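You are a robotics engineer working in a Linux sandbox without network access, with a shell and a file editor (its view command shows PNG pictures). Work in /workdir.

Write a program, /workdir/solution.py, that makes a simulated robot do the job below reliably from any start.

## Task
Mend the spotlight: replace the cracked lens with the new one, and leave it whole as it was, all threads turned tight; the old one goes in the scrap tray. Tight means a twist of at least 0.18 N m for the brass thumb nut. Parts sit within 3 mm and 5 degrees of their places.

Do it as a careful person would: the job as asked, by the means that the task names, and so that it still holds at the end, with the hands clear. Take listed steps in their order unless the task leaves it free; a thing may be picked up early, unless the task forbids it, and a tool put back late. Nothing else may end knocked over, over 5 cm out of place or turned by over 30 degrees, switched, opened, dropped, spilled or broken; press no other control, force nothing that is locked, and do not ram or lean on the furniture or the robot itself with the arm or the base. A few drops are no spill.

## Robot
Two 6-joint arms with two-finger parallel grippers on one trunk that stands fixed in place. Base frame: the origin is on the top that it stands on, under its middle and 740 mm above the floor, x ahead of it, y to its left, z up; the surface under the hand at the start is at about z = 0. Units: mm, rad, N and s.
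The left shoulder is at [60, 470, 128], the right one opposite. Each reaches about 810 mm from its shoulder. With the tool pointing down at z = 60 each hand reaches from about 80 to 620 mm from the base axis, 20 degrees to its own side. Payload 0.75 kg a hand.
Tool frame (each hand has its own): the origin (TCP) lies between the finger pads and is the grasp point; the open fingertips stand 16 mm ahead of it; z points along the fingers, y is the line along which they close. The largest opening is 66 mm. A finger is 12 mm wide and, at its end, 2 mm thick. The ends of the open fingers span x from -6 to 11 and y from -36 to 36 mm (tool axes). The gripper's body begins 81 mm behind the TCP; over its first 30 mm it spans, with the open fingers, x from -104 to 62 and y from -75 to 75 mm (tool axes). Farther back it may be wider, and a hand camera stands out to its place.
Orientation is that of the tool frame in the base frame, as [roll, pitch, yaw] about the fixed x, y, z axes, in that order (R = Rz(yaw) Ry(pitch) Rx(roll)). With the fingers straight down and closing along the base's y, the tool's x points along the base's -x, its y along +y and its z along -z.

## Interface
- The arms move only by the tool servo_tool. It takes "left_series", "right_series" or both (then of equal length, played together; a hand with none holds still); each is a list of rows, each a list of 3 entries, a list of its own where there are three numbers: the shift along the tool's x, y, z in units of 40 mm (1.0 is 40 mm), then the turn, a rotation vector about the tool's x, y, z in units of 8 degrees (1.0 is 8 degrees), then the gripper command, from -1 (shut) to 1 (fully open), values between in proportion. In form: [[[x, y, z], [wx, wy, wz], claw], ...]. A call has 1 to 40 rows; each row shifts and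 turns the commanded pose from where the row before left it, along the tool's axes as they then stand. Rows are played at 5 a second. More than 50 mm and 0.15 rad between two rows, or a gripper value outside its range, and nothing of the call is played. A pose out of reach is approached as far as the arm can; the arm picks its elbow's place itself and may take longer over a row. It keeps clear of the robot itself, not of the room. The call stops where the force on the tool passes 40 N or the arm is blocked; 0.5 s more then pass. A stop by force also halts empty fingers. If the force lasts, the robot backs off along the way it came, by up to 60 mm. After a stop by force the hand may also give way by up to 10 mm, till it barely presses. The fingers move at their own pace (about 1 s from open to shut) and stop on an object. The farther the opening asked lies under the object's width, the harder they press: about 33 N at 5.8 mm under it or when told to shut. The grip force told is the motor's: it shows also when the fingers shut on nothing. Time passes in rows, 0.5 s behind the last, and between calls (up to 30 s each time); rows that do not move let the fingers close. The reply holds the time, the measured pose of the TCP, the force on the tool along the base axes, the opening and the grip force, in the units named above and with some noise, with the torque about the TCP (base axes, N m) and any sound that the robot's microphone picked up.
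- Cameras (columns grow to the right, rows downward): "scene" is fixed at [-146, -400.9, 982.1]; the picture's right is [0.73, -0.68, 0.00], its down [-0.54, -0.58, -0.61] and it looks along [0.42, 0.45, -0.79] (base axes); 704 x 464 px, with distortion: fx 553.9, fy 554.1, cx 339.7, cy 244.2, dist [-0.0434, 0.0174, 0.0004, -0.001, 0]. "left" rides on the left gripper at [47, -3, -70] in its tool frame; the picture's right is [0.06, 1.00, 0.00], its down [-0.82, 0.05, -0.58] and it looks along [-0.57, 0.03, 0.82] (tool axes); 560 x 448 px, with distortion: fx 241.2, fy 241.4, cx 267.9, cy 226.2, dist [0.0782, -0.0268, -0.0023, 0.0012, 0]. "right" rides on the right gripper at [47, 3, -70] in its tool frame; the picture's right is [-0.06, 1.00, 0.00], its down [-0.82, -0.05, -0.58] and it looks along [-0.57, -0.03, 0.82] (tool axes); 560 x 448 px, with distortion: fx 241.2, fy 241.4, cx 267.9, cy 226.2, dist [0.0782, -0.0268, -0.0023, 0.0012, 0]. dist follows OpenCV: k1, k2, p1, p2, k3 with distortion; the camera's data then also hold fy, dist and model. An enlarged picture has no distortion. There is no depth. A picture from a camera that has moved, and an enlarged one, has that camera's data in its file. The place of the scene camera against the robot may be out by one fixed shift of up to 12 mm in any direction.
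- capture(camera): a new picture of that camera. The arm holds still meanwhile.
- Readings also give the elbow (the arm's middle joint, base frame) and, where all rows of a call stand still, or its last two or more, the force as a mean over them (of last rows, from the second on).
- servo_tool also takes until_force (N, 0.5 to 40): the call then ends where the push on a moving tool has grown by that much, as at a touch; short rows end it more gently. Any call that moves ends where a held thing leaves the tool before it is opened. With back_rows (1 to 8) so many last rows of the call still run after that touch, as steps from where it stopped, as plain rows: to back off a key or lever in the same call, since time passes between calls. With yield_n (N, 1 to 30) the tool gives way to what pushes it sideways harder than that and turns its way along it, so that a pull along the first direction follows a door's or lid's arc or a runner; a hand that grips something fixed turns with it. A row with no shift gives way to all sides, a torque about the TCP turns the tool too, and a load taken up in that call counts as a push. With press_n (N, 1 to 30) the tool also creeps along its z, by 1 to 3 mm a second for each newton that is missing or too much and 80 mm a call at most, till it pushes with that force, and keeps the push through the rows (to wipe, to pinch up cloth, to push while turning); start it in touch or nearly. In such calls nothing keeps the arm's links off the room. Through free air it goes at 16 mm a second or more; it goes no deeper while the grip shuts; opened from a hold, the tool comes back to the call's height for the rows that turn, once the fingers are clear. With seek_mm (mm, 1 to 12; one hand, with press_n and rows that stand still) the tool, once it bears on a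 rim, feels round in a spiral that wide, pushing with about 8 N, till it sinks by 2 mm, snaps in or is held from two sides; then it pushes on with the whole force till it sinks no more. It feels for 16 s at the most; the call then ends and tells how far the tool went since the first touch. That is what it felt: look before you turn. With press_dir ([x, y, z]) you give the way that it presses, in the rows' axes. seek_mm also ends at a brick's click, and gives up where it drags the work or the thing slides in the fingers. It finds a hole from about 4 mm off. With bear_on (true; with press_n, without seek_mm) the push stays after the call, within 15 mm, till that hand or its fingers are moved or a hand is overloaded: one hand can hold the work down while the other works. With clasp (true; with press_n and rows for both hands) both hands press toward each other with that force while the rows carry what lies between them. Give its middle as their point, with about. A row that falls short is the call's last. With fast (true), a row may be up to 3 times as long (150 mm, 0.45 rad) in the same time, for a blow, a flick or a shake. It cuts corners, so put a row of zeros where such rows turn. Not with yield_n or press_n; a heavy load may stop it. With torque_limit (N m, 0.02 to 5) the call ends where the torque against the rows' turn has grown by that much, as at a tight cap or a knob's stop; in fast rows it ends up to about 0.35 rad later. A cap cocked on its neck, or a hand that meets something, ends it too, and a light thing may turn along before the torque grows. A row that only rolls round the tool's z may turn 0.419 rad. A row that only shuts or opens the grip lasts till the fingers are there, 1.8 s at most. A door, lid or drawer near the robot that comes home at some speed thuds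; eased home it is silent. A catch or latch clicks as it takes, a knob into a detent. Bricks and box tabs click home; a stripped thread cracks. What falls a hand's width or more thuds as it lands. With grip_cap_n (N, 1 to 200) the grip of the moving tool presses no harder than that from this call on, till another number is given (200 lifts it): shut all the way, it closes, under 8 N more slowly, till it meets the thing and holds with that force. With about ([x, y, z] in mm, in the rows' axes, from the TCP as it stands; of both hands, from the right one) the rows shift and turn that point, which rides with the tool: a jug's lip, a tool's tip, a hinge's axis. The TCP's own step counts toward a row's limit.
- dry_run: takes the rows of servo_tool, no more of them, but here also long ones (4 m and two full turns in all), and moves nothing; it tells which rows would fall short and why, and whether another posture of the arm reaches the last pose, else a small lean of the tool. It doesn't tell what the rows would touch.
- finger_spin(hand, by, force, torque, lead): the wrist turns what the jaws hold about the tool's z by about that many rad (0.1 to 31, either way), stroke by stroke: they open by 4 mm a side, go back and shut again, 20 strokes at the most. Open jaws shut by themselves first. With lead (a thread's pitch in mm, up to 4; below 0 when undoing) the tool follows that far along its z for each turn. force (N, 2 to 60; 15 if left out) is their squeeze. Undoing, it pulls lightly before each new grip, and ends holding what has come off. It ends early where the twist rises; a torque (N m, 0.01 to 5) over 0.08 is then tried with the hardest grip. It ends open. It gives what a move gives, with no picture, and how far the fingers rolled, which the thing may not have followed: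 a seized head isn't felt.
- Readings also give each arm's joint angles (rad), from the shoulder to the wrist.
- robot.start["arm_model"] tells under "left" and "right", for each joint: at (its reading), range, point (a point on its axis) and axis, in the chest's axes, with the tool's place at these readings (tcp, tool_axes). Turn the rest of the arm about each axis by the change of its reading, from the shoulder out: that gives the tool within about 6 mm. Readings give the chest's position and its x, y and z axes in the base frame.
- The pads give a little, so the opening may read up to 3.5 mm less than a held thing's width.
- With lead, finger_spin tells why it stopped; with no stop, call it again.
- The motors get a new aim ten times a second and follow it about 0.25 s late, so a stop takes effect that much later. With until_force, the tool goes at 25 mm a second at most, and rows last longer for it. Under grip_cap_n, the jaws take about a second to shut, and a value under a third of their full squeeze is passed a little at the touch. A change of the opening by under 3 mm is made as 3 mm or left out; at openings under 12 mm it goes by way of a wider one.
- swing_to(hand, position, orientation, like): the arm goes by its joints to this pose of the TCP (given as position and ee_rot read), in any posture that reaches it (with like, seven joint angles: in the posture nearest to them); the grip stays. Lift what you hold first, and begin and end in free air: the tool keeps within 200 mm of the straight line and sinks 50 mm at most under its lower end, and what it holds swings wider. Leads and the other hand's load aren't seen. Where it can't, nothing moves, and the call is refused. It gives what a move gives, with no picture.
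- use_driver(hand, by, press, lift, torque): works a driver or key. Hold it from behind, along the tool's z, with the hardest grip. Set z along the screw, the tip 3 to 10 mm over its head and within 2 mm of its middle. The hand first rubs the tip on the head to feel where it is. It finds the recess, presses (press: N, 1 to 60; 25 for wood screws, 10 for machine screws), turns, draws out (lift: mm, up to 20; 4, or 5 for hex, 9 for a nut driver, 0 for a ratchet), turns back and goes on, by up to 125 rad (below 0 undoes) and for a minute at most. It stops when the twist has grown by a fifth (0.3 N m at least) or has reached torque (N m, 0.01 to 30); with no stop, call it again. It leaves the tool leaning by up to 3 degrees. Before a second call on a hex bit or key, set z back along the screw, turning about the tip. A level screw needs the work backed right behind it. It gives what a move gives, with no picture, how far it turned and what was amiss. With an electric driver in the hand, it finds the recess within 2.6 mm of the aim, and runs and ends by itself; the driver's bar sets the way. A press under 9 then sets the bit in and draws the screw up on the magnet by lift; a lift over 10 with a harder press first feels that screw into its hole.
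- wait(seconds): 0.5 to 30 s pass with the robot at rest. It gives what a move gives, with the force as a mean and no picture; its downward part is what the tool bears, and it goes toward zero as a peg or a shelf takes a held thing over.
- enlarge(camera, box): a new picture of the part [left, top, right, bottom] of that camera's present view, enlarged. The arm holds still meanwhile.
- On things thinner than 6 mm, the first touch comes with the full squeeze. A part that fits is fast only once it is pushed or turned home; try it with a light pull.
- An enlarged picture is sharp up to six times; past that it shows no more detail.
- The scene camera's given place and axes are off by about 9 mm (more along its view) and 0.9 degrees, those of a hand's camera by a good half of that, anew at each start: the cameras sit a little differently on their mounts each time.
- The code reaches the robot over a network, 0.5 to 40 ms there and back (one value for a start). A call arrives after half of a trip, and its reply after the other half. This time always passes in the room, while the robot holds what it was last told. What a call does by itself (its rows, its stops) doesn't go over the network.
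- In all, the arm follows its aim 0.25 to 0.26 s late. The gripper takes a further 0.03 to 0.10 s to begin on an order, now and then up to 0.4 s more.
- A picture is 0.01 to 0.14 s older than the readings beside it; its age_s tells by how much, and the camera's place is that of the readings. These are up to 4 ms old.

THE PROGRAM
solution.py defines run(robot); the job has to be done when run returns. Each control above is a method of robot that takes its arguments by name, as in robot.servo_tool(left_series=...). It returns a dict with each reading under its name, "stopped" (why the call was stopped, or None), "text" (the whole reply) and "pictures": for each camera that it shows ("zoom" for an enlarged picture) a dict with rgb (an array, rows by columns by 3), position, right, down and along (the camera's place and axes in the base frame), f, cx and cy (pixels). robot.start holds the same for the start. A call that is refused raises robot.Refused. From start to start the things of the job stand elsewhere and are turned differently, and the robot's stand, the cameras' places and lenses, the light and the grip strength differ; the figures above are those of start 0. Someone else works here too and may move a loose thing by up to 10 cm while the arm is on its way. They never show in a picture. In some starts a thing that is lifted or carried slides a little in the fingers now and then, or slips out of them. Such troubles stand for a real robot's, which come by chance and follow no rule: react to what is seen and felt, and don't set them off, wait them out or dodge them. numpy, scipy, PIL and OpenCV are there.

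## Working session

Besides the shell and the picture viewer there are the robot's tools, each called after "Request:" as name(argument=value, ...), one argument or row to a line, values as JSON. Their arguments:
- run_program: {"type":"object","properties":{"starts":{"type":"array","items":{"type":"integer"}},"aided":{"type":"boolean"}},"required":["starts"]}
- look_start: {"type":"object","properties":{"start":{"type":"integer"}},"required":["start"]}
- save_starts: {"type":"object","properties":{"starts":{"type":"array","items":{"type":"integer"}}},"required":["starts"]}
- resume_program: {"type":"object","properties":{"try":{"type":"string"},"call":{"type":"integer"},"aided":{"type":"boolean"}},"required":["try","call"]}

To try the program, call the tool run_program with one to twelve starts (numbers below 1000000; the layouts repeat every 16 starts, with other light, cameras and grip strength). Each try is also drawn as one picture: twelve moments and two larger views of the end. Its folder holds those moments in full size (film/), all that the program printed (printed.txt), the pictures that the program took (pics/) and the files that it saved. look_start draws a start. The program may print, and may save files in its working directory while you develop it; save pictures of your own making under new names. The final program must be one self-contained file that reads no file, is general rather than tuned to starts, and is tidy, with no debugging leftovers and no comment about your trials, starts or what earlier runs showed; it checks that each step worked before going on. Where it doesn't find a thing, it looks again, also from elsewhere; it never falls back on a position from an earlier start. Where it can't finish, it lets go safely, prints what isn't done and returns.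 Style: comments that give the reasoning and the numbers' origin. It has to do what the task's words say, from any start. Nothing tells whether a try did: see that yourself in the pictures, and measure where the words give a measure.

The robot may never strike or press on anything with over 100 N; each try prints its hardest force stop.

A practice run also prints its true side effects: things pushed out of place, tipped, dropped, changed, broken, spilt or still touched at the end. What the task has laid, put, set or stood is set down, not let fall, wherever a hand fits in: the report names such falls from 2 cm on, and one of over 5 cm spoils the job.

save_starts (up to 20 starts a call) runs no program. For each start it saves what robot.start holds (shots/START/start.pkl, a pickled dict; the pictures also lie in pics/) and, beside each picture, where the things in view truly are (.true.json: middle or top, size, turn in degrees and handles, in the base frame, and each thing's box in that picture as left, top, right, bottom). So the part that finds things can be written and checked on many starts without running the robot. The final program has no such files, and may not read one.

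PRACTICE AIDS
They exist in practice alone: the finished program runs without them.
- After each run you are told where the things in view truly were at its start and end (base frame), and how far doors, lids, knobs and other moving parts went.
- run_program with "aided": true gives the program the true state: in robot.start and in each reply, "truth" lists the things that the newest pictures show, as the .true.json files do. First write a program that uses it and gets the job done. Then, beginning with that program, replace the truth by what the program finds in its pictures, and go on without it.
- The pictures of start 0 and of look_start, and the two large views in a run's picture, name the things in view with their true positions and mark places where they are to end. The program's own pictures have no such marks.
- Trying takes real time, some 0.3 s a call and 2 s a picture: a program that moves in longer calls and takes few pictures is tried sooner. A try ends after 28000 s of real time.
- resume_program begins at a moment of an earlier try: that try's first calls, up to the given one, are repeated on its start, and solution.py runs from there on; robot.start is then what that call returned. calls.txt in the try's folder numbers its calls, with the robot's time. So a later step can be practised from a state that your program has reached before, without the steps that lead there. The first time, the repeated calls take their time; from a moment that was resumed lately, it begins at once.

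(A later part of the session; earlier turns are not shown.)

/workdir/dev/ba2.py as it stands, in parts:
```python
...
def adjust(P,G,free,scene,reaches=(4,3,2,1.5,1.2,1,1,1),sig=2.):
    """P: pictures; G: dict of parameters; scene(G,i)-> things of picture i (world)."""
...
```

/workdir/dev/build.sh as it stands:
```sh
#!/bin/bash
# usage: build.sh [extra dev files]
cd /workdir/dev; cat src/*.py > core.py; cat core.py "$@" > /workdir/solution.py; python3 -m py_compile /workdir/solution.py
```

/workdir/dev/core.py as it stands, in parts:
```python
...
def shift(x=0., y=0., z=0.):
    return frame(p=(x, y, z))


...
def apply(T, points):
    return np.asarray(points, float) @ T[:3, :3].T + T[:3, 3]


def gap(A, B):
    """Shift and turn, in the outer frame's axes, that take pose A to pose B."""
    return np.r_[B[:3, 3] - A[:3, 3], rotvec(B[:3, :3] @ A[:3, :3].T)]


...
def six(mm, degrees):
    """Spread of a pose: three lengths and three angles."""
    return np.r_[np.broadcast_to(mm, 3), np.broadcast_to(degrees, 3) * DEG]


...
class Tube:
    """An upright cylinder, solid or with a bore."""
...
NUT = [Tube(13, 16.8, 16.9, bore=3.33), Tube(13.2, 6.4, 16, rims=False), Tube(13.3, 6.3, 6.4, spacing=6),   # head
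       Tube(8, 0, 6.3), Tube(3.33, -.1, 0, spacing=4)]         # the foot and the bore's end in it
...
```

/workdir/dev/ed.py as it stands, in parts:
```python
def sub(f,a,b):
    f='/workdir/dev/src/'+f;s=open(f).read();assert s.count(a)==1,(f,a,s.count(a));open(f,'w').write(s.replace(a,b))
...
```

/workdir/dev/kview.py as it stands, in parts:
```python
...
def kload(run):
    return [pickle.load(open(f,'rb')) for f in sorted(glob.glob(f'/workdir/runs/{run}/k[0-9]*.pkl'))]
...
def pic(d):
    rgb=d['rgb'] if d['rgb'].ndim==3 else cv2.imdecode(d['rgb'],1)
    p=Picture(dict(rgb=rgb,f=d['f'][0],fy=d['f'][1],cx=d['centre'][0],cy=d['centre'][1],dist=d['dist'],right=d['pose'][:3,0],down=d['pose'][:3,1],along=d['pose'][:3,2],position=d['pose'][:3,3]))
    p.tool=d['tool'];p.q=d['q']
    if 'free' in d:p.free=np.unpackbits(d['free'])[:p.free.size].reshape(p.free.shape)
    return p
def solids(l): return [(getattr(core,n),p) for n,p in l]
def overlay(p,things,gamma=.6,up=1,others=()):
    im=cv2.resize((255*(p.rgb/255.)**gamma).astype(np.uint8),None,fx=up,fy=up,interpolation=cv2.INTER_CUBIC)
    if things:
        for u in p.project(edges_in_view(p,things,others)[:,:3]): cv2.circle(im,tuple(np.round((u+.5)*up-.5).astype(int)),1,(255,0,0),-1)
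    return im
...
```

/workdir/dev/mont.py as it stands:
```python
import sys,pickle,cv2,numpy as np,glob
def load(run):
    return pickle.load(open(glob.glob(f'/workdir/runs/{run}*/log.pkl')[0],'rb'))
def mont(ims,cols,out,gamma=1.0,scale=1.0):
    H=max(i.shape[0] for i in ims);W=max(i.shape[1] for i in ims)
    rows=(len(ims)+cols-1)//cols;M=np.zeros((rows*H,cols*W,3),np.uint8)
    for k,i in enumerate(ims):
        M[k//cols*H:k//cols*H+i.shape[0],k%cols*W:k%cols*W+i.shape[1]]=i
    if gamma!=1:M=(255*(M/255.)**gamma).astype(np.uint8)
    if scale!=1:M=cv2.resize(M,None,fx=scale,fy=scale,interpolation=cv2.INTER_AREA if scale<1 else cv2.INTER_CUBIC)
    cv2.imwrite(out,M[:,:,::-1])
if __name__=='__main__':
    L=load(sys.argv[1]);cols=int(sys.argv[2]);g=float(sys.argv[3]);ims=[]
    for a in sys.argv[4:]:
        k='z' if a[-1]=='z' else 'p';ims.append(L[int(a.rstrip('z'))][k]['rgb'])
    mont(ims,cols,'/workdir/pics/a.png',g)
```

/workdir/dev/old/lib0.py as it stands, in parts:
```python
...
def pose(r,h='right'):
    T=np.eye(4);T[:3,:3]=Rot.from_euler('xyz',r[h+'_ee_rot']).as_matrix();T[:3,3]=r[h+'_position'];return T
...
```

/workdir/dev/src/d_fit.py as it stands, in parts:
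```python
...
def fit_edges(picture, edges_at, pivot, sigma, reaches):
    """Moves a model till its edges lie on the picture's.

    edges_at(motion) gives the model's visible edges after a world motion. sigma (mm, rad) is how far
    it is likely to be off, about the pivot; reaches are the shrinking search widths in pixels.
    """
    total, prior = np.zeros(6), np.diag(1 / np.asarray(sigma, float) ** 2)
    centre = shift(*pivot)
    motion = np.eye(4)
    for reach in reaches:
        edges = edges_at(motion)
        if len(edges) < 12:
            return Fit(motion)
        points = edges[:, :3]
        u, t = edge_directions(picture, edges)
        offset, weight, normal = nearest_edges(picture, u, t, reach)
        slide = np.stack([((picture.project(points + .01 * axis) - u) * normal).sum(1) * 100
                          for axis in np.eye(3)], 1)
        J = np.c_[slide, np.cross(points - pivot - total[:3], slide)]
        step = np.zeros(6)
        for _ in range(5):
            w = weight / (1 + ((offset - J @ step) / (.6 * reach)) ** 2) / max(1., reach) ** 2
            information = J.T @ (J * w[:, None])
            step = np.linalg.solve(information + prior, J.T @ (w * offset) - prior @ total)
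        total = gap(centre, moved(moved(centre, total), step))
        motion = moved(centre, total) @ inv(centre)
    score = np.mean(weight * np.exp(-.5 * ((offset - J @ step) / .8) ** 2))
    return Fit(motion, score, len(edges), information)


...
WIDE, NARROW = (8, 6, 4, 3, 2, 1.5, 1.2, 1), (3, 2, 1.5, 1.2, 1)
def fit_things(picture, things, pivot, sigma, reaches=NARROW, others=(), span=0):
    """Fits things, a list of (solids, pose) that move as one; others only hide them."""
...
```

```bash
cd /workdir/dev; cat ed.py kview.py lg; echo ------; cat ba2.py; ls /workdir/runs | tail -30; df -h /workdir | tail -1
```

```text
def sub(f,a,b):
    f='/workdir/dev/src/'+f;s=open(f).read();assert s.count(a)==1,(f,a,s.count(a));open(f,'w').write(s.replace(a,b))
def between(f,a,b,new):
    f='/workdir/dev/src/'+f;s=open(f).read();assert s.count(a)==1,(f,a,s.count(a));i=s.index(a);j=len(s) if b is None else s.index(b,i)
    open(f,'w').write(s[:i]+new+s[j:])
import sys,pickle,glob,numpy as np,cv2
from mont import mont
import core
from core import *
np.set_printoptions(precision=2,suppress=True,linewidth=220)
core.log=lambda *a:None
core.keep=lambda *a,**k:None
core.KK=KK=np.array([1,1,1,57.3,57.3,57.3])
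def kload(run):
    return [pickle.load(open(f,'rb')) for f in sorted(glob.glob(f'/workdir/runs/{run}/k[0-9]*.pkl'))]
def kget(run,i): return pickle.load(open(f'/workdir/runs/{run}/k{i:03d}.pkl','rb'))
def pic(d):
    rgb=d['rgb'] if d['rgb'].ndim==3 else cv2.imdecode(d['rgb'],1)
    p=Picture(dict(rgb=rgb,f=d['f'][0],fy=d['f'][1],cx=d['centre'][0],cy=d['centre'][1],dist=d['dist'],right=d['pose'][:3,0],down=d['pose'][:3,1],along=d['pose'][:3,2],position=d['pose'][:3,3]))
    p.tool=d['tool'];p.q=d['q']
    if 'free' in d:p.free=np.unpackbits(d['free'])[:p.free.size].reshape(p.free.shape)
    return p
def solids(l): return [(getattr(core,n),p) for n,p in l]
def overlay(p,things,gamma=.6,up=1,others=()):
    im=cv2.resize((255*(p.rgb/255.)**gamma).astype(np.uint8),None,fx=up,fy=up,interpolation=cv2.INTER_CUBIC)
    if things:
        for u in p.project(edges_in_view(p,things,others)[:,:3]): cv2.circle(im,tuple(np.round((u+.5)*up-.5).astype(int)),1,(255,0,0),-1)
    return im
if __name__=='__main__':
    if len(sys.argv)==2: print([(i,k['tag']) for i,k in enumerate(kload(sys.argv[1]))]);sys.exit()
    ims=[]
    for i in sys.argv[3:]:
        run,i=i.split(':') if ':' in i else (sys.argv[1],i)
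        d=kget(run,int(i.rstrip('n')));im=overlay(pic(d),[] if i[-1]=='n' else solids(d.get('things',[])),.7,1,solids(d.get('others',[])))
        ims.append(cv2.putText(im,f"{i} {d['tag']}",(5,15),0,.5,(255,255,0)))
    mont(ims,int(sys.argv[2]),'/workdir/pics/a.png')
#!/bin/bash
# usage: lg RUNDIR [width]
grep -v -e ' pic ' -e travel -e sink -e stroke -e '  miss' -e CHECKP /workdir/runs/$1/log.txt | sed -e 's/lean \[[^]]*\]//' | cut -c1-${2:-150}
------
from kview import *
np.set_printoptions(precision=2,suppress=True,linewidth=200)
def all_edges(p,things):
    eye=p.pose[:3,3]
    return np.vstack([carried(pose@s.pose,s.edges(apply(inv(pose@s.pose),eye))) for solids,pose in things for s in solids])
def adjust(P,G,free,scene,reaches=(4,3,2,1.5,1.2,1,1,1),sig=2.):
    """P: pictures; G: dict of parameters; scene(G,i)-> things of picture i (world)."""
    G0=dict(G);n=len(free);pose0=[p.pose.copy() for p in P];piv=[np.mean([t[1][:3,3] for t in scene(G,i)],0) for i in range(len(P))]
    for reach in reaches:
        N=n+6*len(P);A=np.zeros((N,N));b=np.zeros(N);sc=[]
        for i,p in enumerate(P):
            T=scene(G,i);E=all_edges(p,T);ok=p.shows(E[:,:3]);ok[ok]=~hidden(T,p.pose[:3,3],E[ok,:3]);E=E[ok]
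            u,t=edge_directions(p,E);off,w,nrm=nearest_edges(p,u,t,reach)
            J=np.zeros((len(E),N))
            for k,name in enumerate(free):
                E2=all_edges(p,scene({**G,name:G[name]+1e-4},i))
                if len(E2)==len(ok):J[:,k]=((p.project(E2[ok,:3])-u)*nrm).sum(1)*1e4
            sl=np.stack([((p.project(E[:,:3]+.01*a)-u)*nrm).sum(1)*100 for a in np.eye(3)],1)
            J[:,n+6*i:n+6*i+6]=np.c_[sl,np.cross(E[:,:3]-piv[i],sl)]
            ww=w/(1+(off/(.6*reach))**2);A+=J.T@(J*ww[:,None]);b+=J.T@(ww*off);sc.append(np.mean(w*np.exp(-.5*(off/.8)**2)))
        A+=np.diag(np.r_[[sig**-2]*n,np.tile(six(3.,2.)**-2,len(P))]);b[:n]-=np.array([G[k]-G0[k] for k in free])/sig**2
        x=np.linalg.solve(A,b)
        for k,name in enumerate(free):G[name]+=x[k]
        for i,p in enumerate(P):
            c=shift(*piv[i]);p.pose=inv(moved(c,x[n+6*i:n+6*i+6])@inv(c))@p.pose
    C=np.sqrt(np.diag(np.linalg.inv(A)))
    print('scores',np.array(sc));print('  '.join(f'{k}={G[k]:.2f}±{C[i]:.2f}' for i,k in enumerate(free)))
    for i,p in enumerate(P):
        c=shift(*piv[i]);print(i,gap(c,pose0[i]@inv(p.pose)@c)*np.array([1,1,1,57.3,57.3,57.3]))
    return G
def getp(K,i):
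    p=pic(K[i])
    if 'width' in K[i]: finger_mask(p,K[i]['width'])
    return p
022_start2
023_start2
024_start0
024_start10
024_start5
025_start17
025_start19
025_start20
025_start22
025_start23
025_start24
025_start25
025_start27
025_start28
025_start29
025_start30
025_start31
026_start20
026_start23
026_start25
026_start28
026_start29
026_start31
026_start32
026_start34
026_start35
026_start37
026_start42
026_start43
027_start37
/dev/vda        252G  4.1G   78G   5% /
```

```bash
cd /workdir/runs/027*; cut -c1-260 log.txt | grep -v 'sink\|travel' | head -120
```

```text
[   0    0.0] ===== right nut 1
[   0    0.0]   tipmove 0.6 22
[ 194  323.9]   measure right nut 0.7 3 [ 0.01 -1.56 -0.61  0.6   0.71 -0.  ]
[ 194  323.9]       pic 0 measure right nut
[ 198  328.6]   measure right nut 0.7 3 [-0.59  0.65  0.27  0.03 -0.22 -0.02]
[ 198  328.6]       pic 1 measure right nut
[ 201  332.0]   at grip [ 0.14  0.15  0.9  -0.11  0.02 -0.  ]
[ 202  333.1]   shut right nut 24.5 [ 156.18 -240.59   18.18]
[ 203  334.6]   place for right nut [ 193.26 -325.64    6.01] tilt 50 lean [-17.24 -10.12] clear 25 cost 92
[ 206  344.1]   measure right nut 0.74 40 [-0.83  1.4   0.57 -5.23 -3.02 -0.14]
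[ 206  344.1]       pic 2 measure right nut
[ 206  344.1]   held [-3.67  0.05 17.14] tilt 36.0 w 24.5
[ 211  349.6]   down right nut [ 0.83  1.88  0.94 -0.15 -0.39  0.14] tilt 50
[ 215  353.9] TRUTH [('brass thumb nut', [256.0, -307.0, 9.0], 168.0, 0), ('brass thumb nut', [193.0, -320.0, 11.0], -80.0, 51)] believed (array([ 190.94, -318.16,   11.47]), 50)
[ 216  353.9] scene fit(0.78 n695) [ 22.04 -15.53  -0.16]
[ 216  353.9]       pic 3 scene
[ 221  361.8]   identify right nut 50 [(np.float64(0.63), fit(0.65 n94), 50, [-2.0, 2.1]), (np.float64(0.6), fit(0.62 n92), 50, [-2.5, 1.6]), (np.float64(0.34), fit(0.36 n91), 50, [2.3, 1.5]), (np.float64(0.31), fit(0.34 n96), 0, [0.1, 3.4])] [ 186.63 -319.62 
[ 221  361.8]       pic 4 identify right nut
[ 221  361.8]   move right nut right cost 0.8 room 23 tilt 52 lean [-22.7  -22.13] pinch [ 0.  0. 14.] 26
[ 225  369.2]   measure right nut 0.66 3 [ 1.5   0.91  1.04  0.   -0.04  0.6 ]
[ 225  369.2]       pic 5 measure right nut
[ 229  373.9]   measure right nut 0.68 3 [-0.58  0.64  0.44 -0.06 -0.02 -0.29]
[ 229  373.9]       pic 6 measure right nut
[ 232  376.9]   at grip [-0.62  0.15  0.55  0.13  0.16  0.03]
[ 233  378.0]   shut right nut 22.8 [ 179.73 -309.5    21.58]
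[ 234  379.5]   place for right nut [ 190. -275.    0.] tilt 0 lean [-4.97 19.05] clear 26 cost 47
[ 237  385.2]   measure right nut 0.75 3 [-0.03  0.11 -0.13 -0.36  0.51 -0.  ]
[ 237  385.2]       pic 7 measure right nut
[ 237  385.2]   held [ 6.93  0.15 23.15] tilt 19.2 w 22.8
[ 242  390.0]   down right nut [ 0.1   0.39  0.52  0.25 -0.14 -0.41] tilt 0
[ 245  393.3]   grip right nut room 23 roll 0.2 lean 0
[ 246  393.3] TRUTH [('brass thumb nut', [256.0, -307.0, 9.0], 168.0, 0), ('brass thumb nut', [197.0, -276.0, 9.0], -7.0, 0)] believed (array([ 190.16, -274.5 ,    8.5 ]), 0)
[ 246  393.3] ===== right nut 3
[ 246  393.3]   tipmove 8.4 15
[ 250  400.9]   measure right nut 0.71 7 [ 2.66  0.18 -0.3   1.36  0.06  0.58]
[ 250  400.9]       pic 8 measure right nut
[ 254  405.7]   measure right nut 0.64 7 [-0.43  0.8   0.45 -0.36  0.6   0.12]
[ 254  405.7]       pic 9 measure right nut
[ 257  408.9]   at grip [ 0.73 -0.41  0.08 -0.02 -0.03 -0.12]
[ 258  410.0]   shut right nut 22.8 [ 184.15 -268.76   20.55]
[ 259  411.5]   place for right nut [ 153.99 -283.99   12.91] tilt 90 lean [35.41 35.24] clear 25 cost 79
[ 262  417.5]   measure right nut 0.65 40 [ 0.21 -0.11 -0.44  1.04  1.04 -0.35]
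[ 262  417.5]       pic 10 measure right nut
[ 262  417.5]   held [-6.16  0.01 21.2 ] tilt 41.6 w 22.8
[ 268  423.8]   down right nut [ 0.04  1.87 -0.27  0.71  0.27 -0.17] tilt 90
[ 271  427.1]   tipmove 2.0 30
[ 275  434.1]   measure right nut 0.6 7 [ 2.72 -1.9  -0.26 -0.13 -0.39  0.86]
[ 275  434.1]       pic 11 measure right nut
[ 279  439.1]   measure right nut 0.51 7 [-0.42  0.61  0.52 -0.05 -0.05 -0.78]
[ 279  439.1]       pic 12 measure right nut
[ 279  439.1] MISHAP the right nut is not where it was
[ 285  443.8] scene fit(0.78 n695) [ 22.08 -15.51  -0.23]
[ 285  443.8]       pic 13 scene
[ 290  451.8]   identify right nut 50 [(np.float64(0.62), fit(0.62 n110), 90, [-0.6, 1.0]), (np.float64(0.54), fit(0.55 n110), 90, [-0.4, 1.6]), (np.float64(0.32), fit(0.35 n100), 90, [3.6, 0.2]), (np.float64(0.32), fit(0.32 n98), 90, [0.8, 1.4])] [ 161.61 -29
[ 290  451.8]       pic 14 identify right nut
[ 290  451.8]   tipmove 2.1 30
[ 294  460.0]   measure right nut 0.6 7 [ 1.26  2.4  -0.11  1.26  0.13  0.63]
[ 294  460.0]       pic 15 measure right nut
[ 298  464.9]   measure right nut 0.57 7 [-0.44  0.55  0.15  0.09  0.09 -0.04]
[ 298  464.9]       pic 16 measure right nut
[ 301  468.0]   at grip [-0.15 -0.6   0.62 -0.   -0.1   0.01]
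[ 302  469.1]   shut right nut 22.8 [ 154.57 -281.7    18.13]
[ 303  470.6]   place for right nut [ 190.  -305.    16.9] tilt 180 lean [-35.32 -35.4 ] clear 26 cost 676
[ 306  478.1]   measure right nut 0.51 40 [ 0.01  0.34  0.11  0.28 -0.32 -0.  ]
[ 306  478.1]       pic 17 measure right nut
[ 306  478.1]   held [-1.66  0.    5.9 ] tilt 130.0 w 22.8
[ 312  484.2]   down right nut [ 0.55 -0.01  1.07 -0.08 -0.35 -0.  ] tilt 180
[ 316  488.4] TRUTH [('brass thumb nut', [256.0, -307.0, 9.0], 168.0, 0), ('brass thumb nut', [195.0, -308.0, 9.0], -68.0, 180)] believed (array([ 190.57, -305.02,    8.4 ]), 180)
[ 317  488.4] scene fit(0.78 n695) [ 22.06 -15.52  -0.19]
[ 317  488.4]       pic 18 scene
[ 322  497.2]   identify right nut 50 [(np.float64(0.59), fit(0.59 n80), 180, [-0.2, 0.4]), (np.float64(0.52), fit(0.54 n96), 0, [-1.7, 2.6]), (np.float64(0.27), fit(0.30 n93), 50, [0.2, 3.9]), (np.float64(0.25), fit(0.28 n92), 50, [-2.8, 0.9])] [ 188.91 -307.
[ 322  497.2]       pic 19 identify right nut
[ 322  497.2]   move right nut right cost 7.4 room 26 tilt 180 lean [-28.47 -28.02] pinch [0.  0.  6.5] 26
[ 326  505.0]   measure right nut 0.59 7 [ 1.54  1.5   1.29  0.52 -0.13  0.21]
[ 326  505.0]       pic 20 measure right nut
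[ 330  509.9]   measure right nut 0.59 7 [-0.26  0.73 -0.07  0.31 -0.07 -0.02]
[ 330  509.9]       pic 21 measure right nut
[ 333  513.2]   at grip [-0.07  0.2  -0.69 -0.06  0.25  0.17]
[ 334  514.4]   shut right nut 22.8 [ 183.94 -299.61   17.75]
[ 335  515.9]   place for right nut [ 166.01 -296.01   12.91] tilt 90 lean [35.19 35.23] clear 26 cost 79
[ 338  522.0]   measure right nut 0.5 40 [-0.33 -0.23 -0.56 -0.01 -0.01  0.08]
[ 338  522.0]       pic 22 measure right nut
[ 338  522.0]   held [ 6.7  -0.05  5.29] tilt 139.8 w 22.8
[ 344  528.1]   down right nut [ 0.99  1.32 -0.5   0.71  0.28 -0.62] tilt 90
[ 347  531.6]   move right nut right cost 2.0 room 30 tilt 90 lean [-28.59 -27.98] pinch [ 0.   0.  11.5] 26
[ 351  539.5]   measure right nut 0.67 3 [ 1.92 -1.8  -2.61 -0.03 -0.03 -0.36]
[ 351  539.5]       pic 23 measure right nut
[ 355  544.2]   measure right nut 0.63 7 [-0.66  1.14  1.25 -0.1  -0.09 -0.14]
[ 355  544.2]       pic 24 measure right nut
[ 358  547.8]   at grip [-0.72  0.   -0.12  0.04  0.13  0.14]
[ 359  549.4]   shut right nut 22.8 [ 154.47 -280.75   17.87]
[ 360  550.9]   place for right nut [ 175. -260.    0.] tilt 0 lean [-12.81 -48.11] clear 23 cost 81
[ 363  558.0]   measure right nut 0.62 40 [-1.03  0.43  0.56  0.12 -0.27  0.27]
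[ 363  558.0]       pic 25 measure right nut
[ 363  558.0]   held [11.32  0.07 16.56] tilt 49.6 w 22.8
[ 368  563.4]   down right nut [-0.87  1.86  2.    0.42 -0.75  0.45] tilt 0
[ 371  566.7]   grip right nut room 25 roll -0.24 lean 0
[ 372  566.7] TRUTH [('brass thumb nut', [256.0, -307.0, 9.0], 168.0, 0), ('brass thumb nut', [179.0, -262.0, 9.0], 7.0, 0)] believed (array([ 174.39, -257.95,    8.5 ]), 0)
[ 372  566.7] ===== new lens 2
[ 372  566.7]   tipmove 7.7 20
[ 376  573.4]   measure new lens 0.92 7 [-1.58  1.89  0.03  0.04  0.01 -0.01]
[ 376  573.4]       pic 26 measure new lens
[ 380  578.4]   measure new lens 0.93 3 [ 0.33  0.42  0.62 -0.05 -0.16 -0.  ]
[ 380  578.4]       pic 27 measure new lens
[ 383  581.8]   at grip [ 0.18  0.55 -0.31  0.06  0.28 -0.26]
[ 384  583.2]   shut new lens 50.4 [ 242.4  -224.3    20.21]
[ 385  584.7]   place for new lens [  92.21 -255.5    25.96] tilt 90 lean [30.53 51.53] clear 23 cost 161
[ 388  593.7]   measure new lens 0.72 3 [-0.16 -0.22 -1.   -0.01 -0.02  0.06]
[ 388  593.7]       pic 28 measure new lens
[ 388  593.7]   held [-3.11  0.14 20.62] tilt 30.1 w 50.4
[ 393  598.5]   down new lens [ 0.68  0.96  1.23  0.29  0.18 -0.39] tilt 90
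[ 396  602.3]   tipmove 2.0 32
[ 400  609.4]   measure new lens 0.58 7 [ 2.86  1.11  1.72  0.55 -0.53 -0.46]
[ 400  609.4]       pic 29 measure new lens
[ 404  614.1]   measure new lens 0.58 7 [-0.33  0.49 -0.53  0.35  0.33 -0.  ]
[ 404  614.1]       pic 30 measure new lens
[ 407  617.9]   at grip [-0.07 -0.25  0.37  0.07 -0.05 -0.05]
[ 408  619.5]   shut new lens 49.9 [  93.04 -250.9    32.85]
[ 409  621.0]   place for new lens [ 175.  -335.    17.9] tilt 180 lean [12.97 48.18] clear 24 cost 727
[ 412  627.0]   measure new lens 0.68 3 [ 0.82 -0.4   0.58  0.18  1.    0.  ]
```

```bash
cd /workdir/dev; python3 kview.py 027_start37 4 1n 2n 6n 7n 10n 11n 12n 16n 17n 20n 21n 25n; grep -v 'sink\|travel' /workdir/runs/027*/log.txt | tail -32 | cut -c1-200
```

```text
[ 372  566.7]   tipmove 7.7 20
[ 376  573.4]   measure new lens 0.92 7 [-1.58  1.89  0.03  0.04  0.01 -0.01]
[ 376  573.4]       pic 26 measure new lens
[ 380  578.4]   measure new lens 0.93 3 [ 0.33  0.42  0.62 -0.05 -0.16 -0.  ]
[ 380  578.4]       pic 27 measure new lens
[ 383  581.8]   at grip [ 0.18  0.55 -0.31  0.06  0.28 -0.26]
[ 384  583.2]   shut new lens 50.4 [ 242.4  -224.3    20.21]
[ 385  584.7]   place for new lens [  92.21 -255.5    25.96] tilt 90 lean [30.53 51.53] clear 23 cost 161
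[ 388  593.7]   measure new lens 0.72 3 [-0.16 -0.22 -1.   -0.01 -0.02  0.06]
[ 388  593.7]       pic 28 measure new lens
[ 388  593.7]   held [-3.11  0.14 20.62] tilt 30.1 w 50.4
[ 393  598.5]   down new lens [ 0.68  0.96  1.23  0.29  0.18 -0.39] tilt 90
[ 396  602.3]   tipmove 2.0 32
[ 400  609.4]   measure new lens 0.58 7 [ 2.86  1.11  1.72  0.55 -0.53 -0.46]
[ 400  609.4]       pic 29 measure new lens
[ 404  614.1]   measure new lens 0.58 7 [-0.33  0.49 -0.53  0.35  0.33 -0.  ]
[ 404  614.1]       pic 30 measure new lens
[ 407  617.9]   at grip [-0.07 -0.25  0.37  0.07 -0.05 -0.05]
[ 408  619.5]   shut new lens 49.9 [  93.04 -250.9    32.85]
[ 409  621.0]   place for new lens [ 175.  -335.    17.9] tilt 180 lean [12.97 48.18] clear 24 cost 727
[ 412  627.0]   measure new lens 0.68 3 [ 0.82 -0.4   0.58  0.18  1.    0.  ]
[ 412  627.0]       pic 31 measure new lens
[ 412  627.0]   held [-1.21  0.14  4.56] tilt 131.1 w 49.9
[ 417  631.8]   down new lens [ 1.19 -0.25  1.65  0.18  0.51 -0.48] tilt 180
[ 421  635.2] TRUTH [('new lens', [181.0, -337.0, 9.0], -27.0, 180)] believed (array([ 176.18, -335.21,    8.9 ]), 180)
[ 422  635.2] scene fit(0.78 n695) [ 22.18 -15.42  -0.45]
[ 422  635.2]       pic 32 scene
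[ 427  644.7]   identify new lens 26 [(np.float64(0.8), fit(0.80 n204), 0, [-0.7, 0.5]), (np.float64(0.53), fit(0.80 n80), 180, [-10.1, 2.6]), (np.float64(0.24), fit(0.25 n147), 90, [-0.4, 2.2]), (np.
[ 427  644.7]       pic 33 identify new lens
[ 427  644.7]   grip new lens room 15 roll -0.14 lean 12
[ 428  644.7] TRUTH [('new lens', [181.0, -337.0, 9.0], -27.0, 180)] believed (array([ 174.69, -336.53,    8.49]), 1)
[ 428  644.7] END
```

View /workdir/pics/a.png

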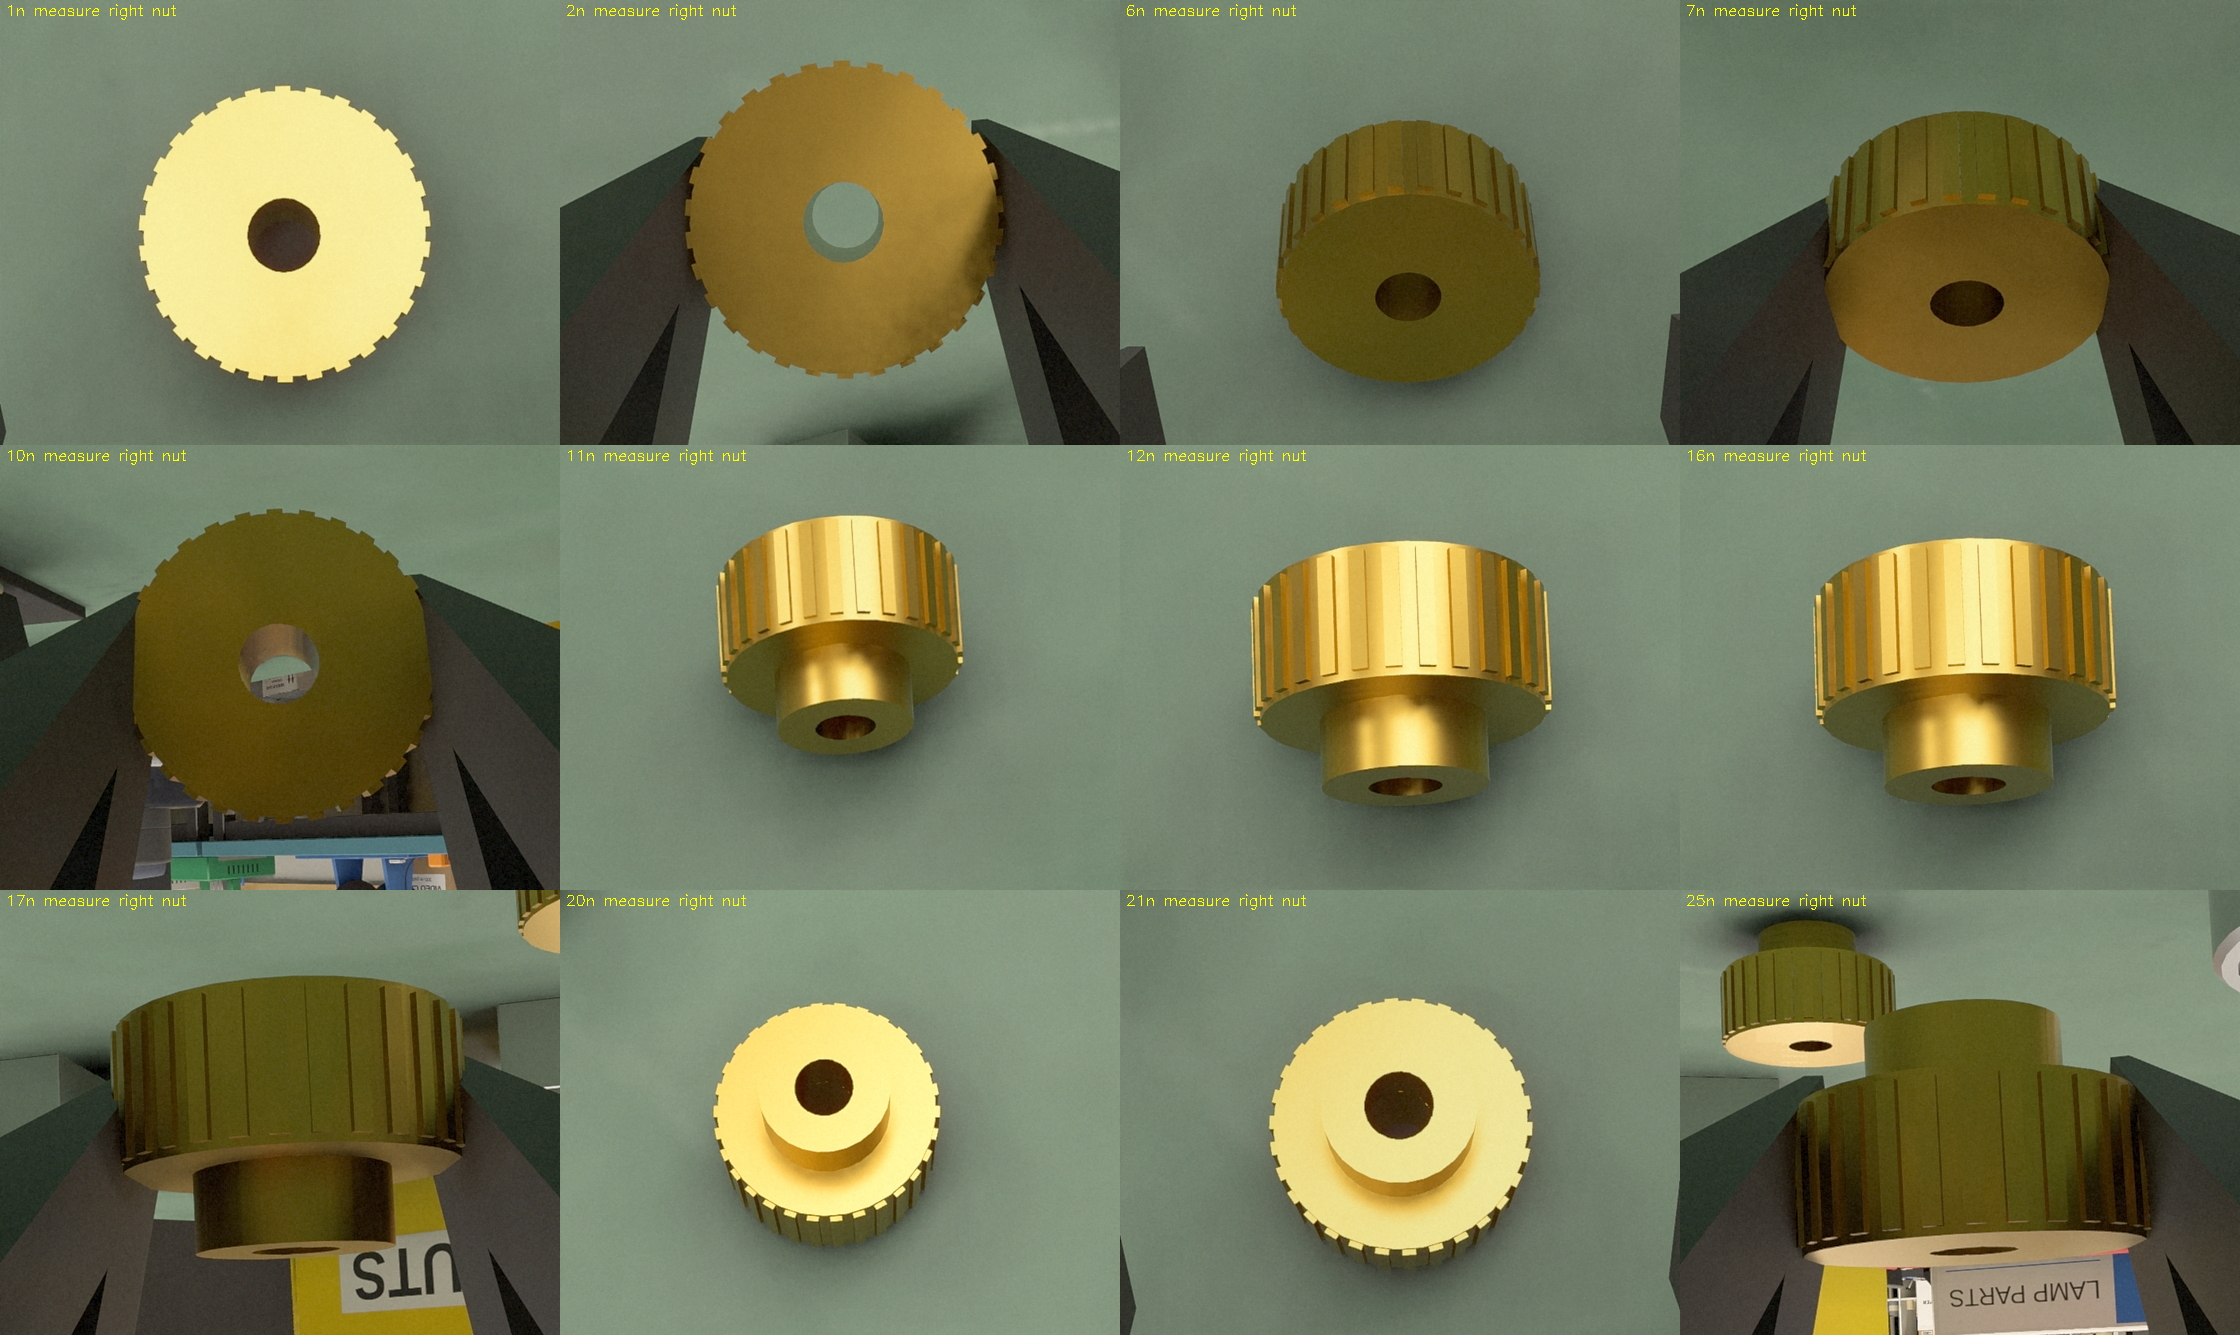

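```bash
cd /workdir/dev; sed -i 's/ok\[ok\]=~hidden(T,p.pose\[:3,3\],E\[ok,:3\])/ok[ok]=first_hit(T,p.pose[:3,3],E[ok,:3])==1/' ba2.py
cat > t38.py <<'E'
from ba2 import *
K=kload('027_start37');ids=[2,5,6,7,10,11,12,15,16,17,20,21,22,23,24,25]
P=[pic(K[i]) for i in ids];poses=[K[i]['things'][0][1] for i in ids]
def nut(G): return [Tube(G['r'],G['z1'],G['z2'],bore=G['b'],spacing=1.5),Tube(G['rf'],G['z0'],G['z1'],bore=G['b'],spacing=1.5)]
G=dict(r=13.,z1=6.,z2=17.,b=3.3,rf=7.5,z0=0.)
G=adjust(P,G,['z1','z2','b','rf'],lambda G,i:[(nut(G),poses[i])],reaches=(8,6,4,3,2,1.5,1.2,1,1,1))
mont([overlay(p,[(nut(G),t)]) for p,t in zip(P,poses)][:12],4,'/workdir/pics/a.png')
E
python3 t38.py
```

```text
scores [0.48 0.59 0.68 0.84 0.43 0.82 0.8  0.77 0.8  0.89 0.61 0.55 0.33 0.82 0.79 0.84]
z1=6.08±0.01  z2=17.29±0.02  b=3.35±0.01  rf=7.59±0.01
0 [-0.06 -0.26 -0.75  1.4   1.26 -0.54]
1 [ 0.33 -0.16 -0.59  0.35  0.06  0.25]
2 [ 0.19 -0.22 -0.67  0.26  0.27 -0.03]
3 [-0.72 -0.17 -0.86 -0.11  0.52 -0.01]
4 [ 0.3  -0.09  0.36  0.31  0.32 -0.49]
5 [ 0.59 -0.6  -2.25  0.33  0.32 -0.55]
6 [ 0.34 -0.25 -1.96  0.42  0.41  0.1 ]
7 [ 0.44 -0.38 -1.73  0.02  0.01 -0.41]
8 [ 0.22 -0.16 -1.52  0.04  0.02 -0.39]
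9 [ 1.06 -0.95 -0.08 -0.01 -0.16  0.  ]
10 [ 0.67 -0.64 -2.01  0.09 -0.49 -0.01]
11 [ 0.33 -0.3  -1.36 -0.02 -0.1  -0.  ]
12 [ 0.06 -0.05 -0.06  0.28  0.29 -0.06]
13 [ 0.16 -0.32  0.2  -0.01 -0.01 -0.18]
14 [ 0.3  -0.41 -0.38  0.14  0.13 -0.01]
15 [ 1.08 -0.34 -0.5  -0.07 -0.15 -0.  ]
```

View /workdir/pics/a.png

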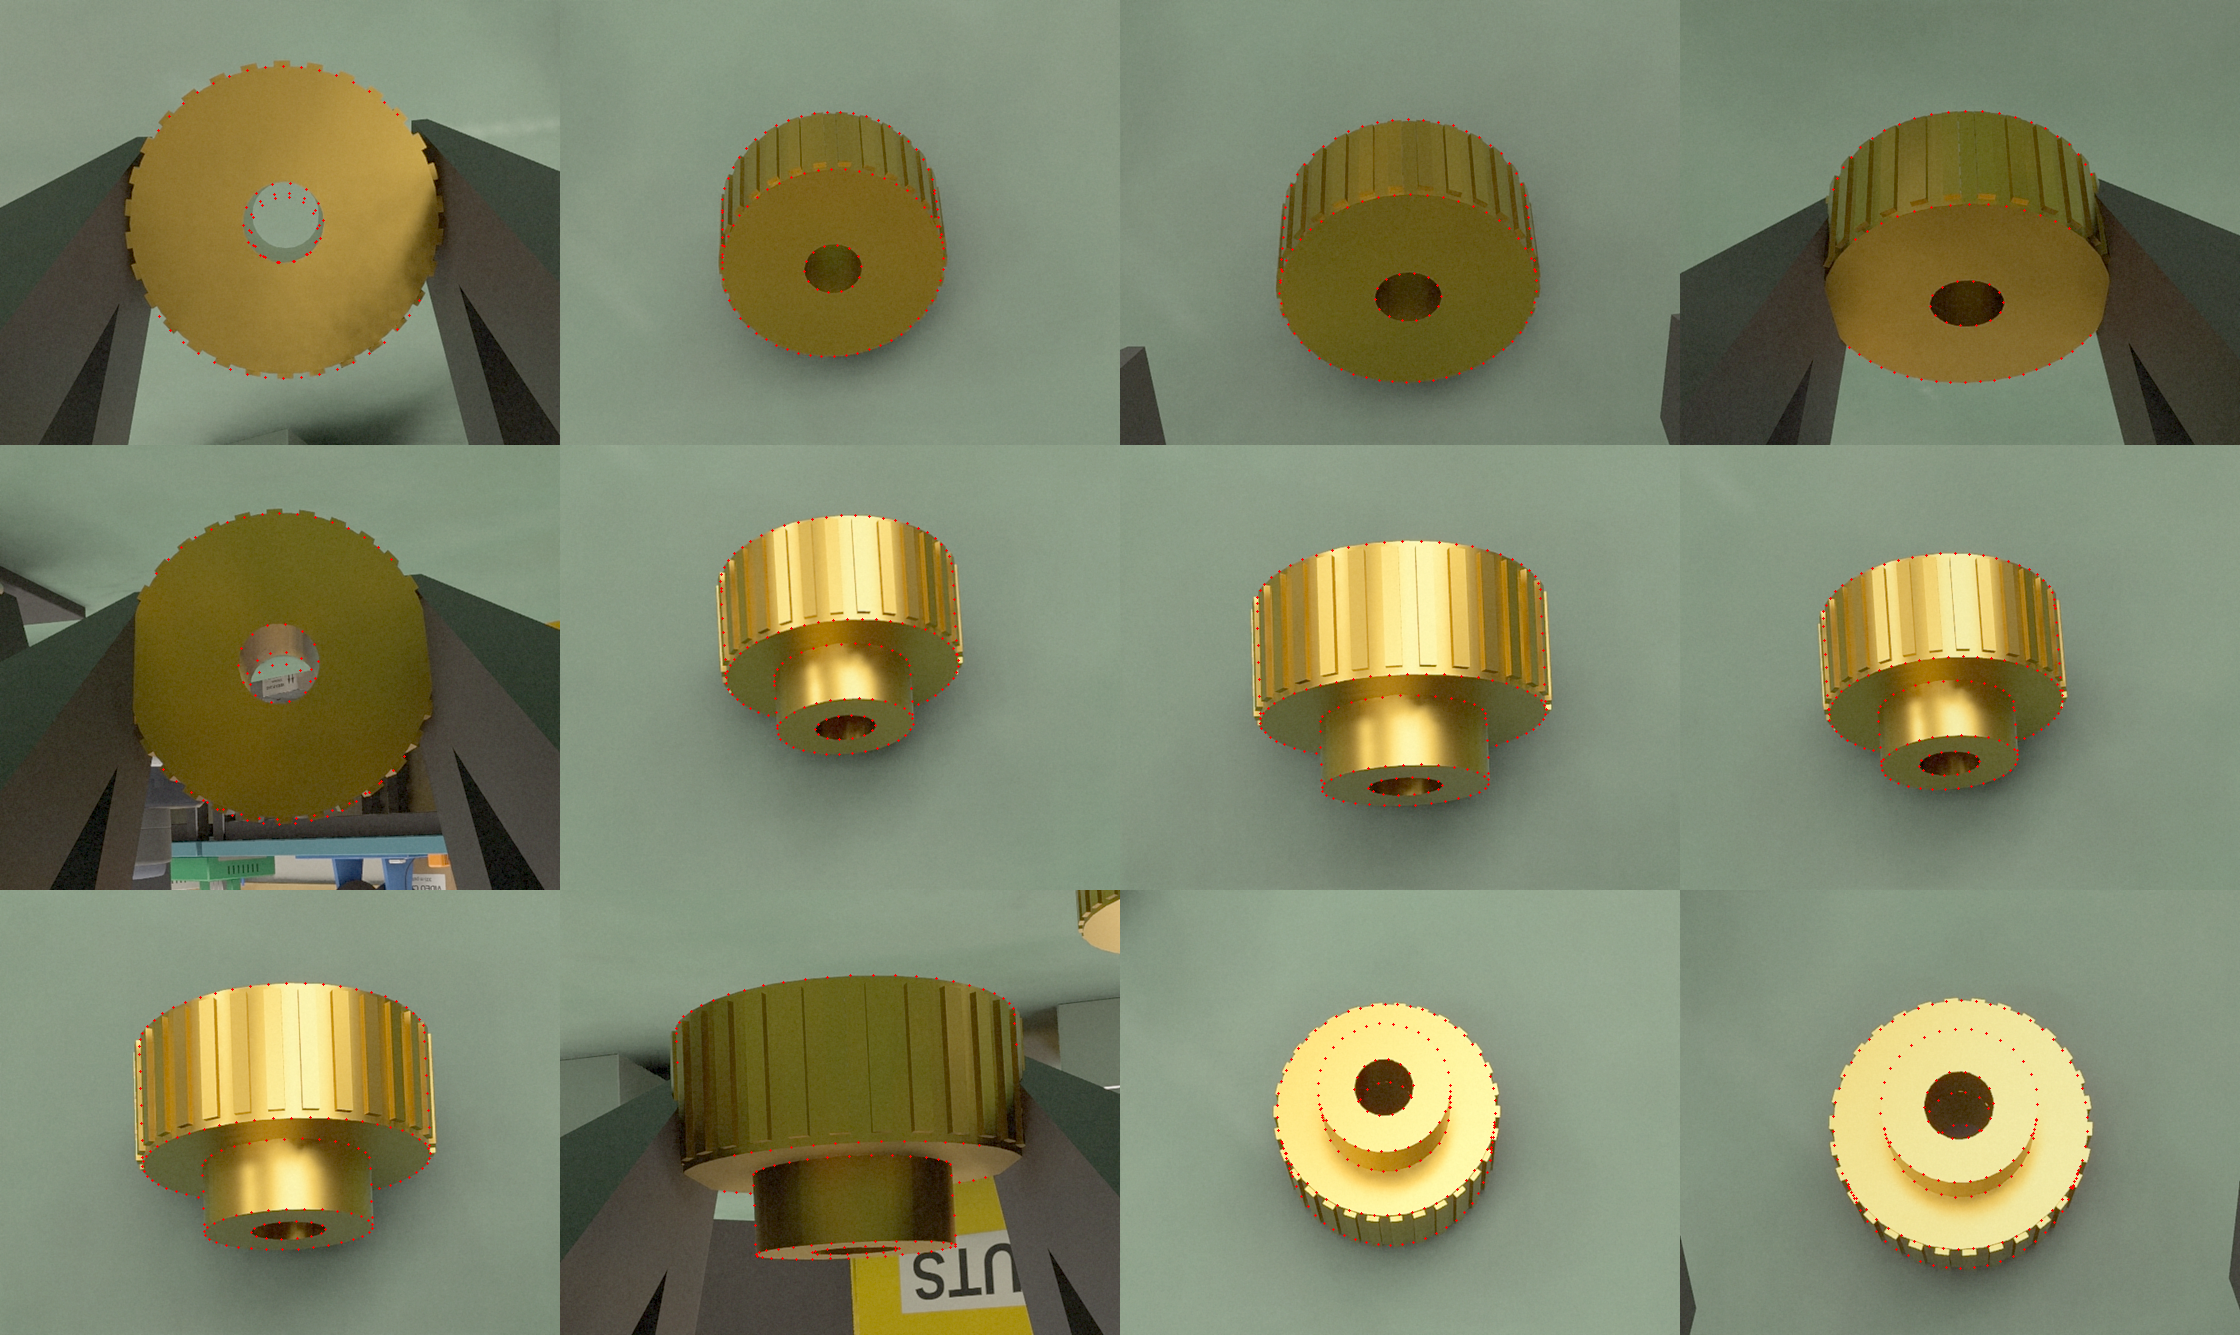

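```bash
cd /workdir/dev; cat > e1.py <<'E'
from ed import *
sub('d_fit.py',"""    score = np.mean(weight * np.exp(-.5 * ((offset - J @ step) / .8) ** 2))
""","""    tolerance = max(.8, .14 * np.median(np.linalg.norm(slide, axis=1)))      # px; knurls aren't in the models
    score = np.mean(weight * np.exp(-.5 * ((offset - J @ step) / tolerance) ** 2))
""")
E
python3 e1.py; ./build.sh devtools.py
cat > t39.py <<'E'
from kview import *
import glob
models=dict(old=NUT,
 a=[Tube(12.95,6,17,spacing=2.5),Tube(7.5,0,6),Tube(3.3,-.05,17.05,spacing=2)],
 b=[Tube(12.85,6,17,spacing=2.5),Tube(13.1,7,16,rims=False),Tube(7.5,0,6),Tube(3.3,-.05,17.05,spacing=2)],
 c=[Tube(12.9,6,17,spacing=2.5),Tube(7.5,0,5.9),Tube(3.3,-.05,17.05,spacing=1.7)])
for runs in (['026_start20','026_start23','026_start28','026_start29','026_start31','026_start34','026_start42'],['027_start37']):
    R={k:[] for k in models}
    for run in runs:
        for d in kload(run):
            if d['tag'].startswith('measure') and 'nut' in d['tag']:
                p=pic(d);pose=d['things'][0][1];oth=solids(d['others'])
                for k,m in models.items():
                    fs=[fit_things(p,[(m,pose)],apply(pose,(0,0,17)),six(3.,1.),WIDE[1:],oth)]
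                    f=fs[0];top=pose@shift(z=17);g=gap(top,f.motion@top);v=top[:3,3]-p.pose[:3,3];v/=np.linalg.norm(v)
                    R[k].append((f.score,g[:3]@v,np.linalg.norm(g[:3]-v*(g[:3]@v)),np.linalg.norm(g[3:])*57.3))
    for k,r in R.items():
        r=np.array(r);print(k,len(r),'score',np.percentile(r[:,0],(0,10,50,100)),'depth',np.percentile(r[:,1],(0,10,50,90,100)),'lat',np.percentile(r[:,2],(50,100)),'ang',np.percentile(r[:,3],(50,100)))
E
python3 t39.py; python3 kview.py 027_start37 4 26n 27n 28n 29n 30n 31n 33n 33
```

```text
old 70 score [0.76 0.81 0.9  0.97] depth [-1.51 -0.34 -0.04  0.05  1.51] lat [0.01 0.26] ang [0.17 1.45]
a 70 score [0.68 0.76 0.85 0.93] depth [-1.46 -0.83 -0.39  0.29  1.35] lat [0.09 0.24] ang [0.54 1.69]
b 70 score [0.72 0.77 0.86 0.92] depth [-2.09 -1.46 -0.95 -0.23  0.85] lat [0.09 0.24] ang [0.5  1.59]
c 70 score [0.68 0.77 0.86 0.93] depth [-1.78 -0.97 -0.65  0.06  1.28] lat [0.09 0.24] ang [0.52 1.65]
old 20 score [0.56 0.66 0.74 0.87] depth [-1.14 -0.14  0.    0.04  0.96] lat [0.   0.23] ang [0.08 0.58]
a 20 score [0.66 0.7  0.78 0.95] depth [-1.88 -0.71 -0.06  0.98  1.29] lat [0.1  0.21] ang [0.33 1.29]
b 20 score [0.69 0.72 0.81 0.95] depth [-2.48 -1.51 -0.58  0.41  0.55] lat [0.12 0.19] ang [0.31 0.64]
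c 20 score [0.67 0.71 0.78 0.93] depth [-2.1  -1.21 -0.26  0.69  0.92] lat [0.1  0.21] ang [0.34 1.27]
```

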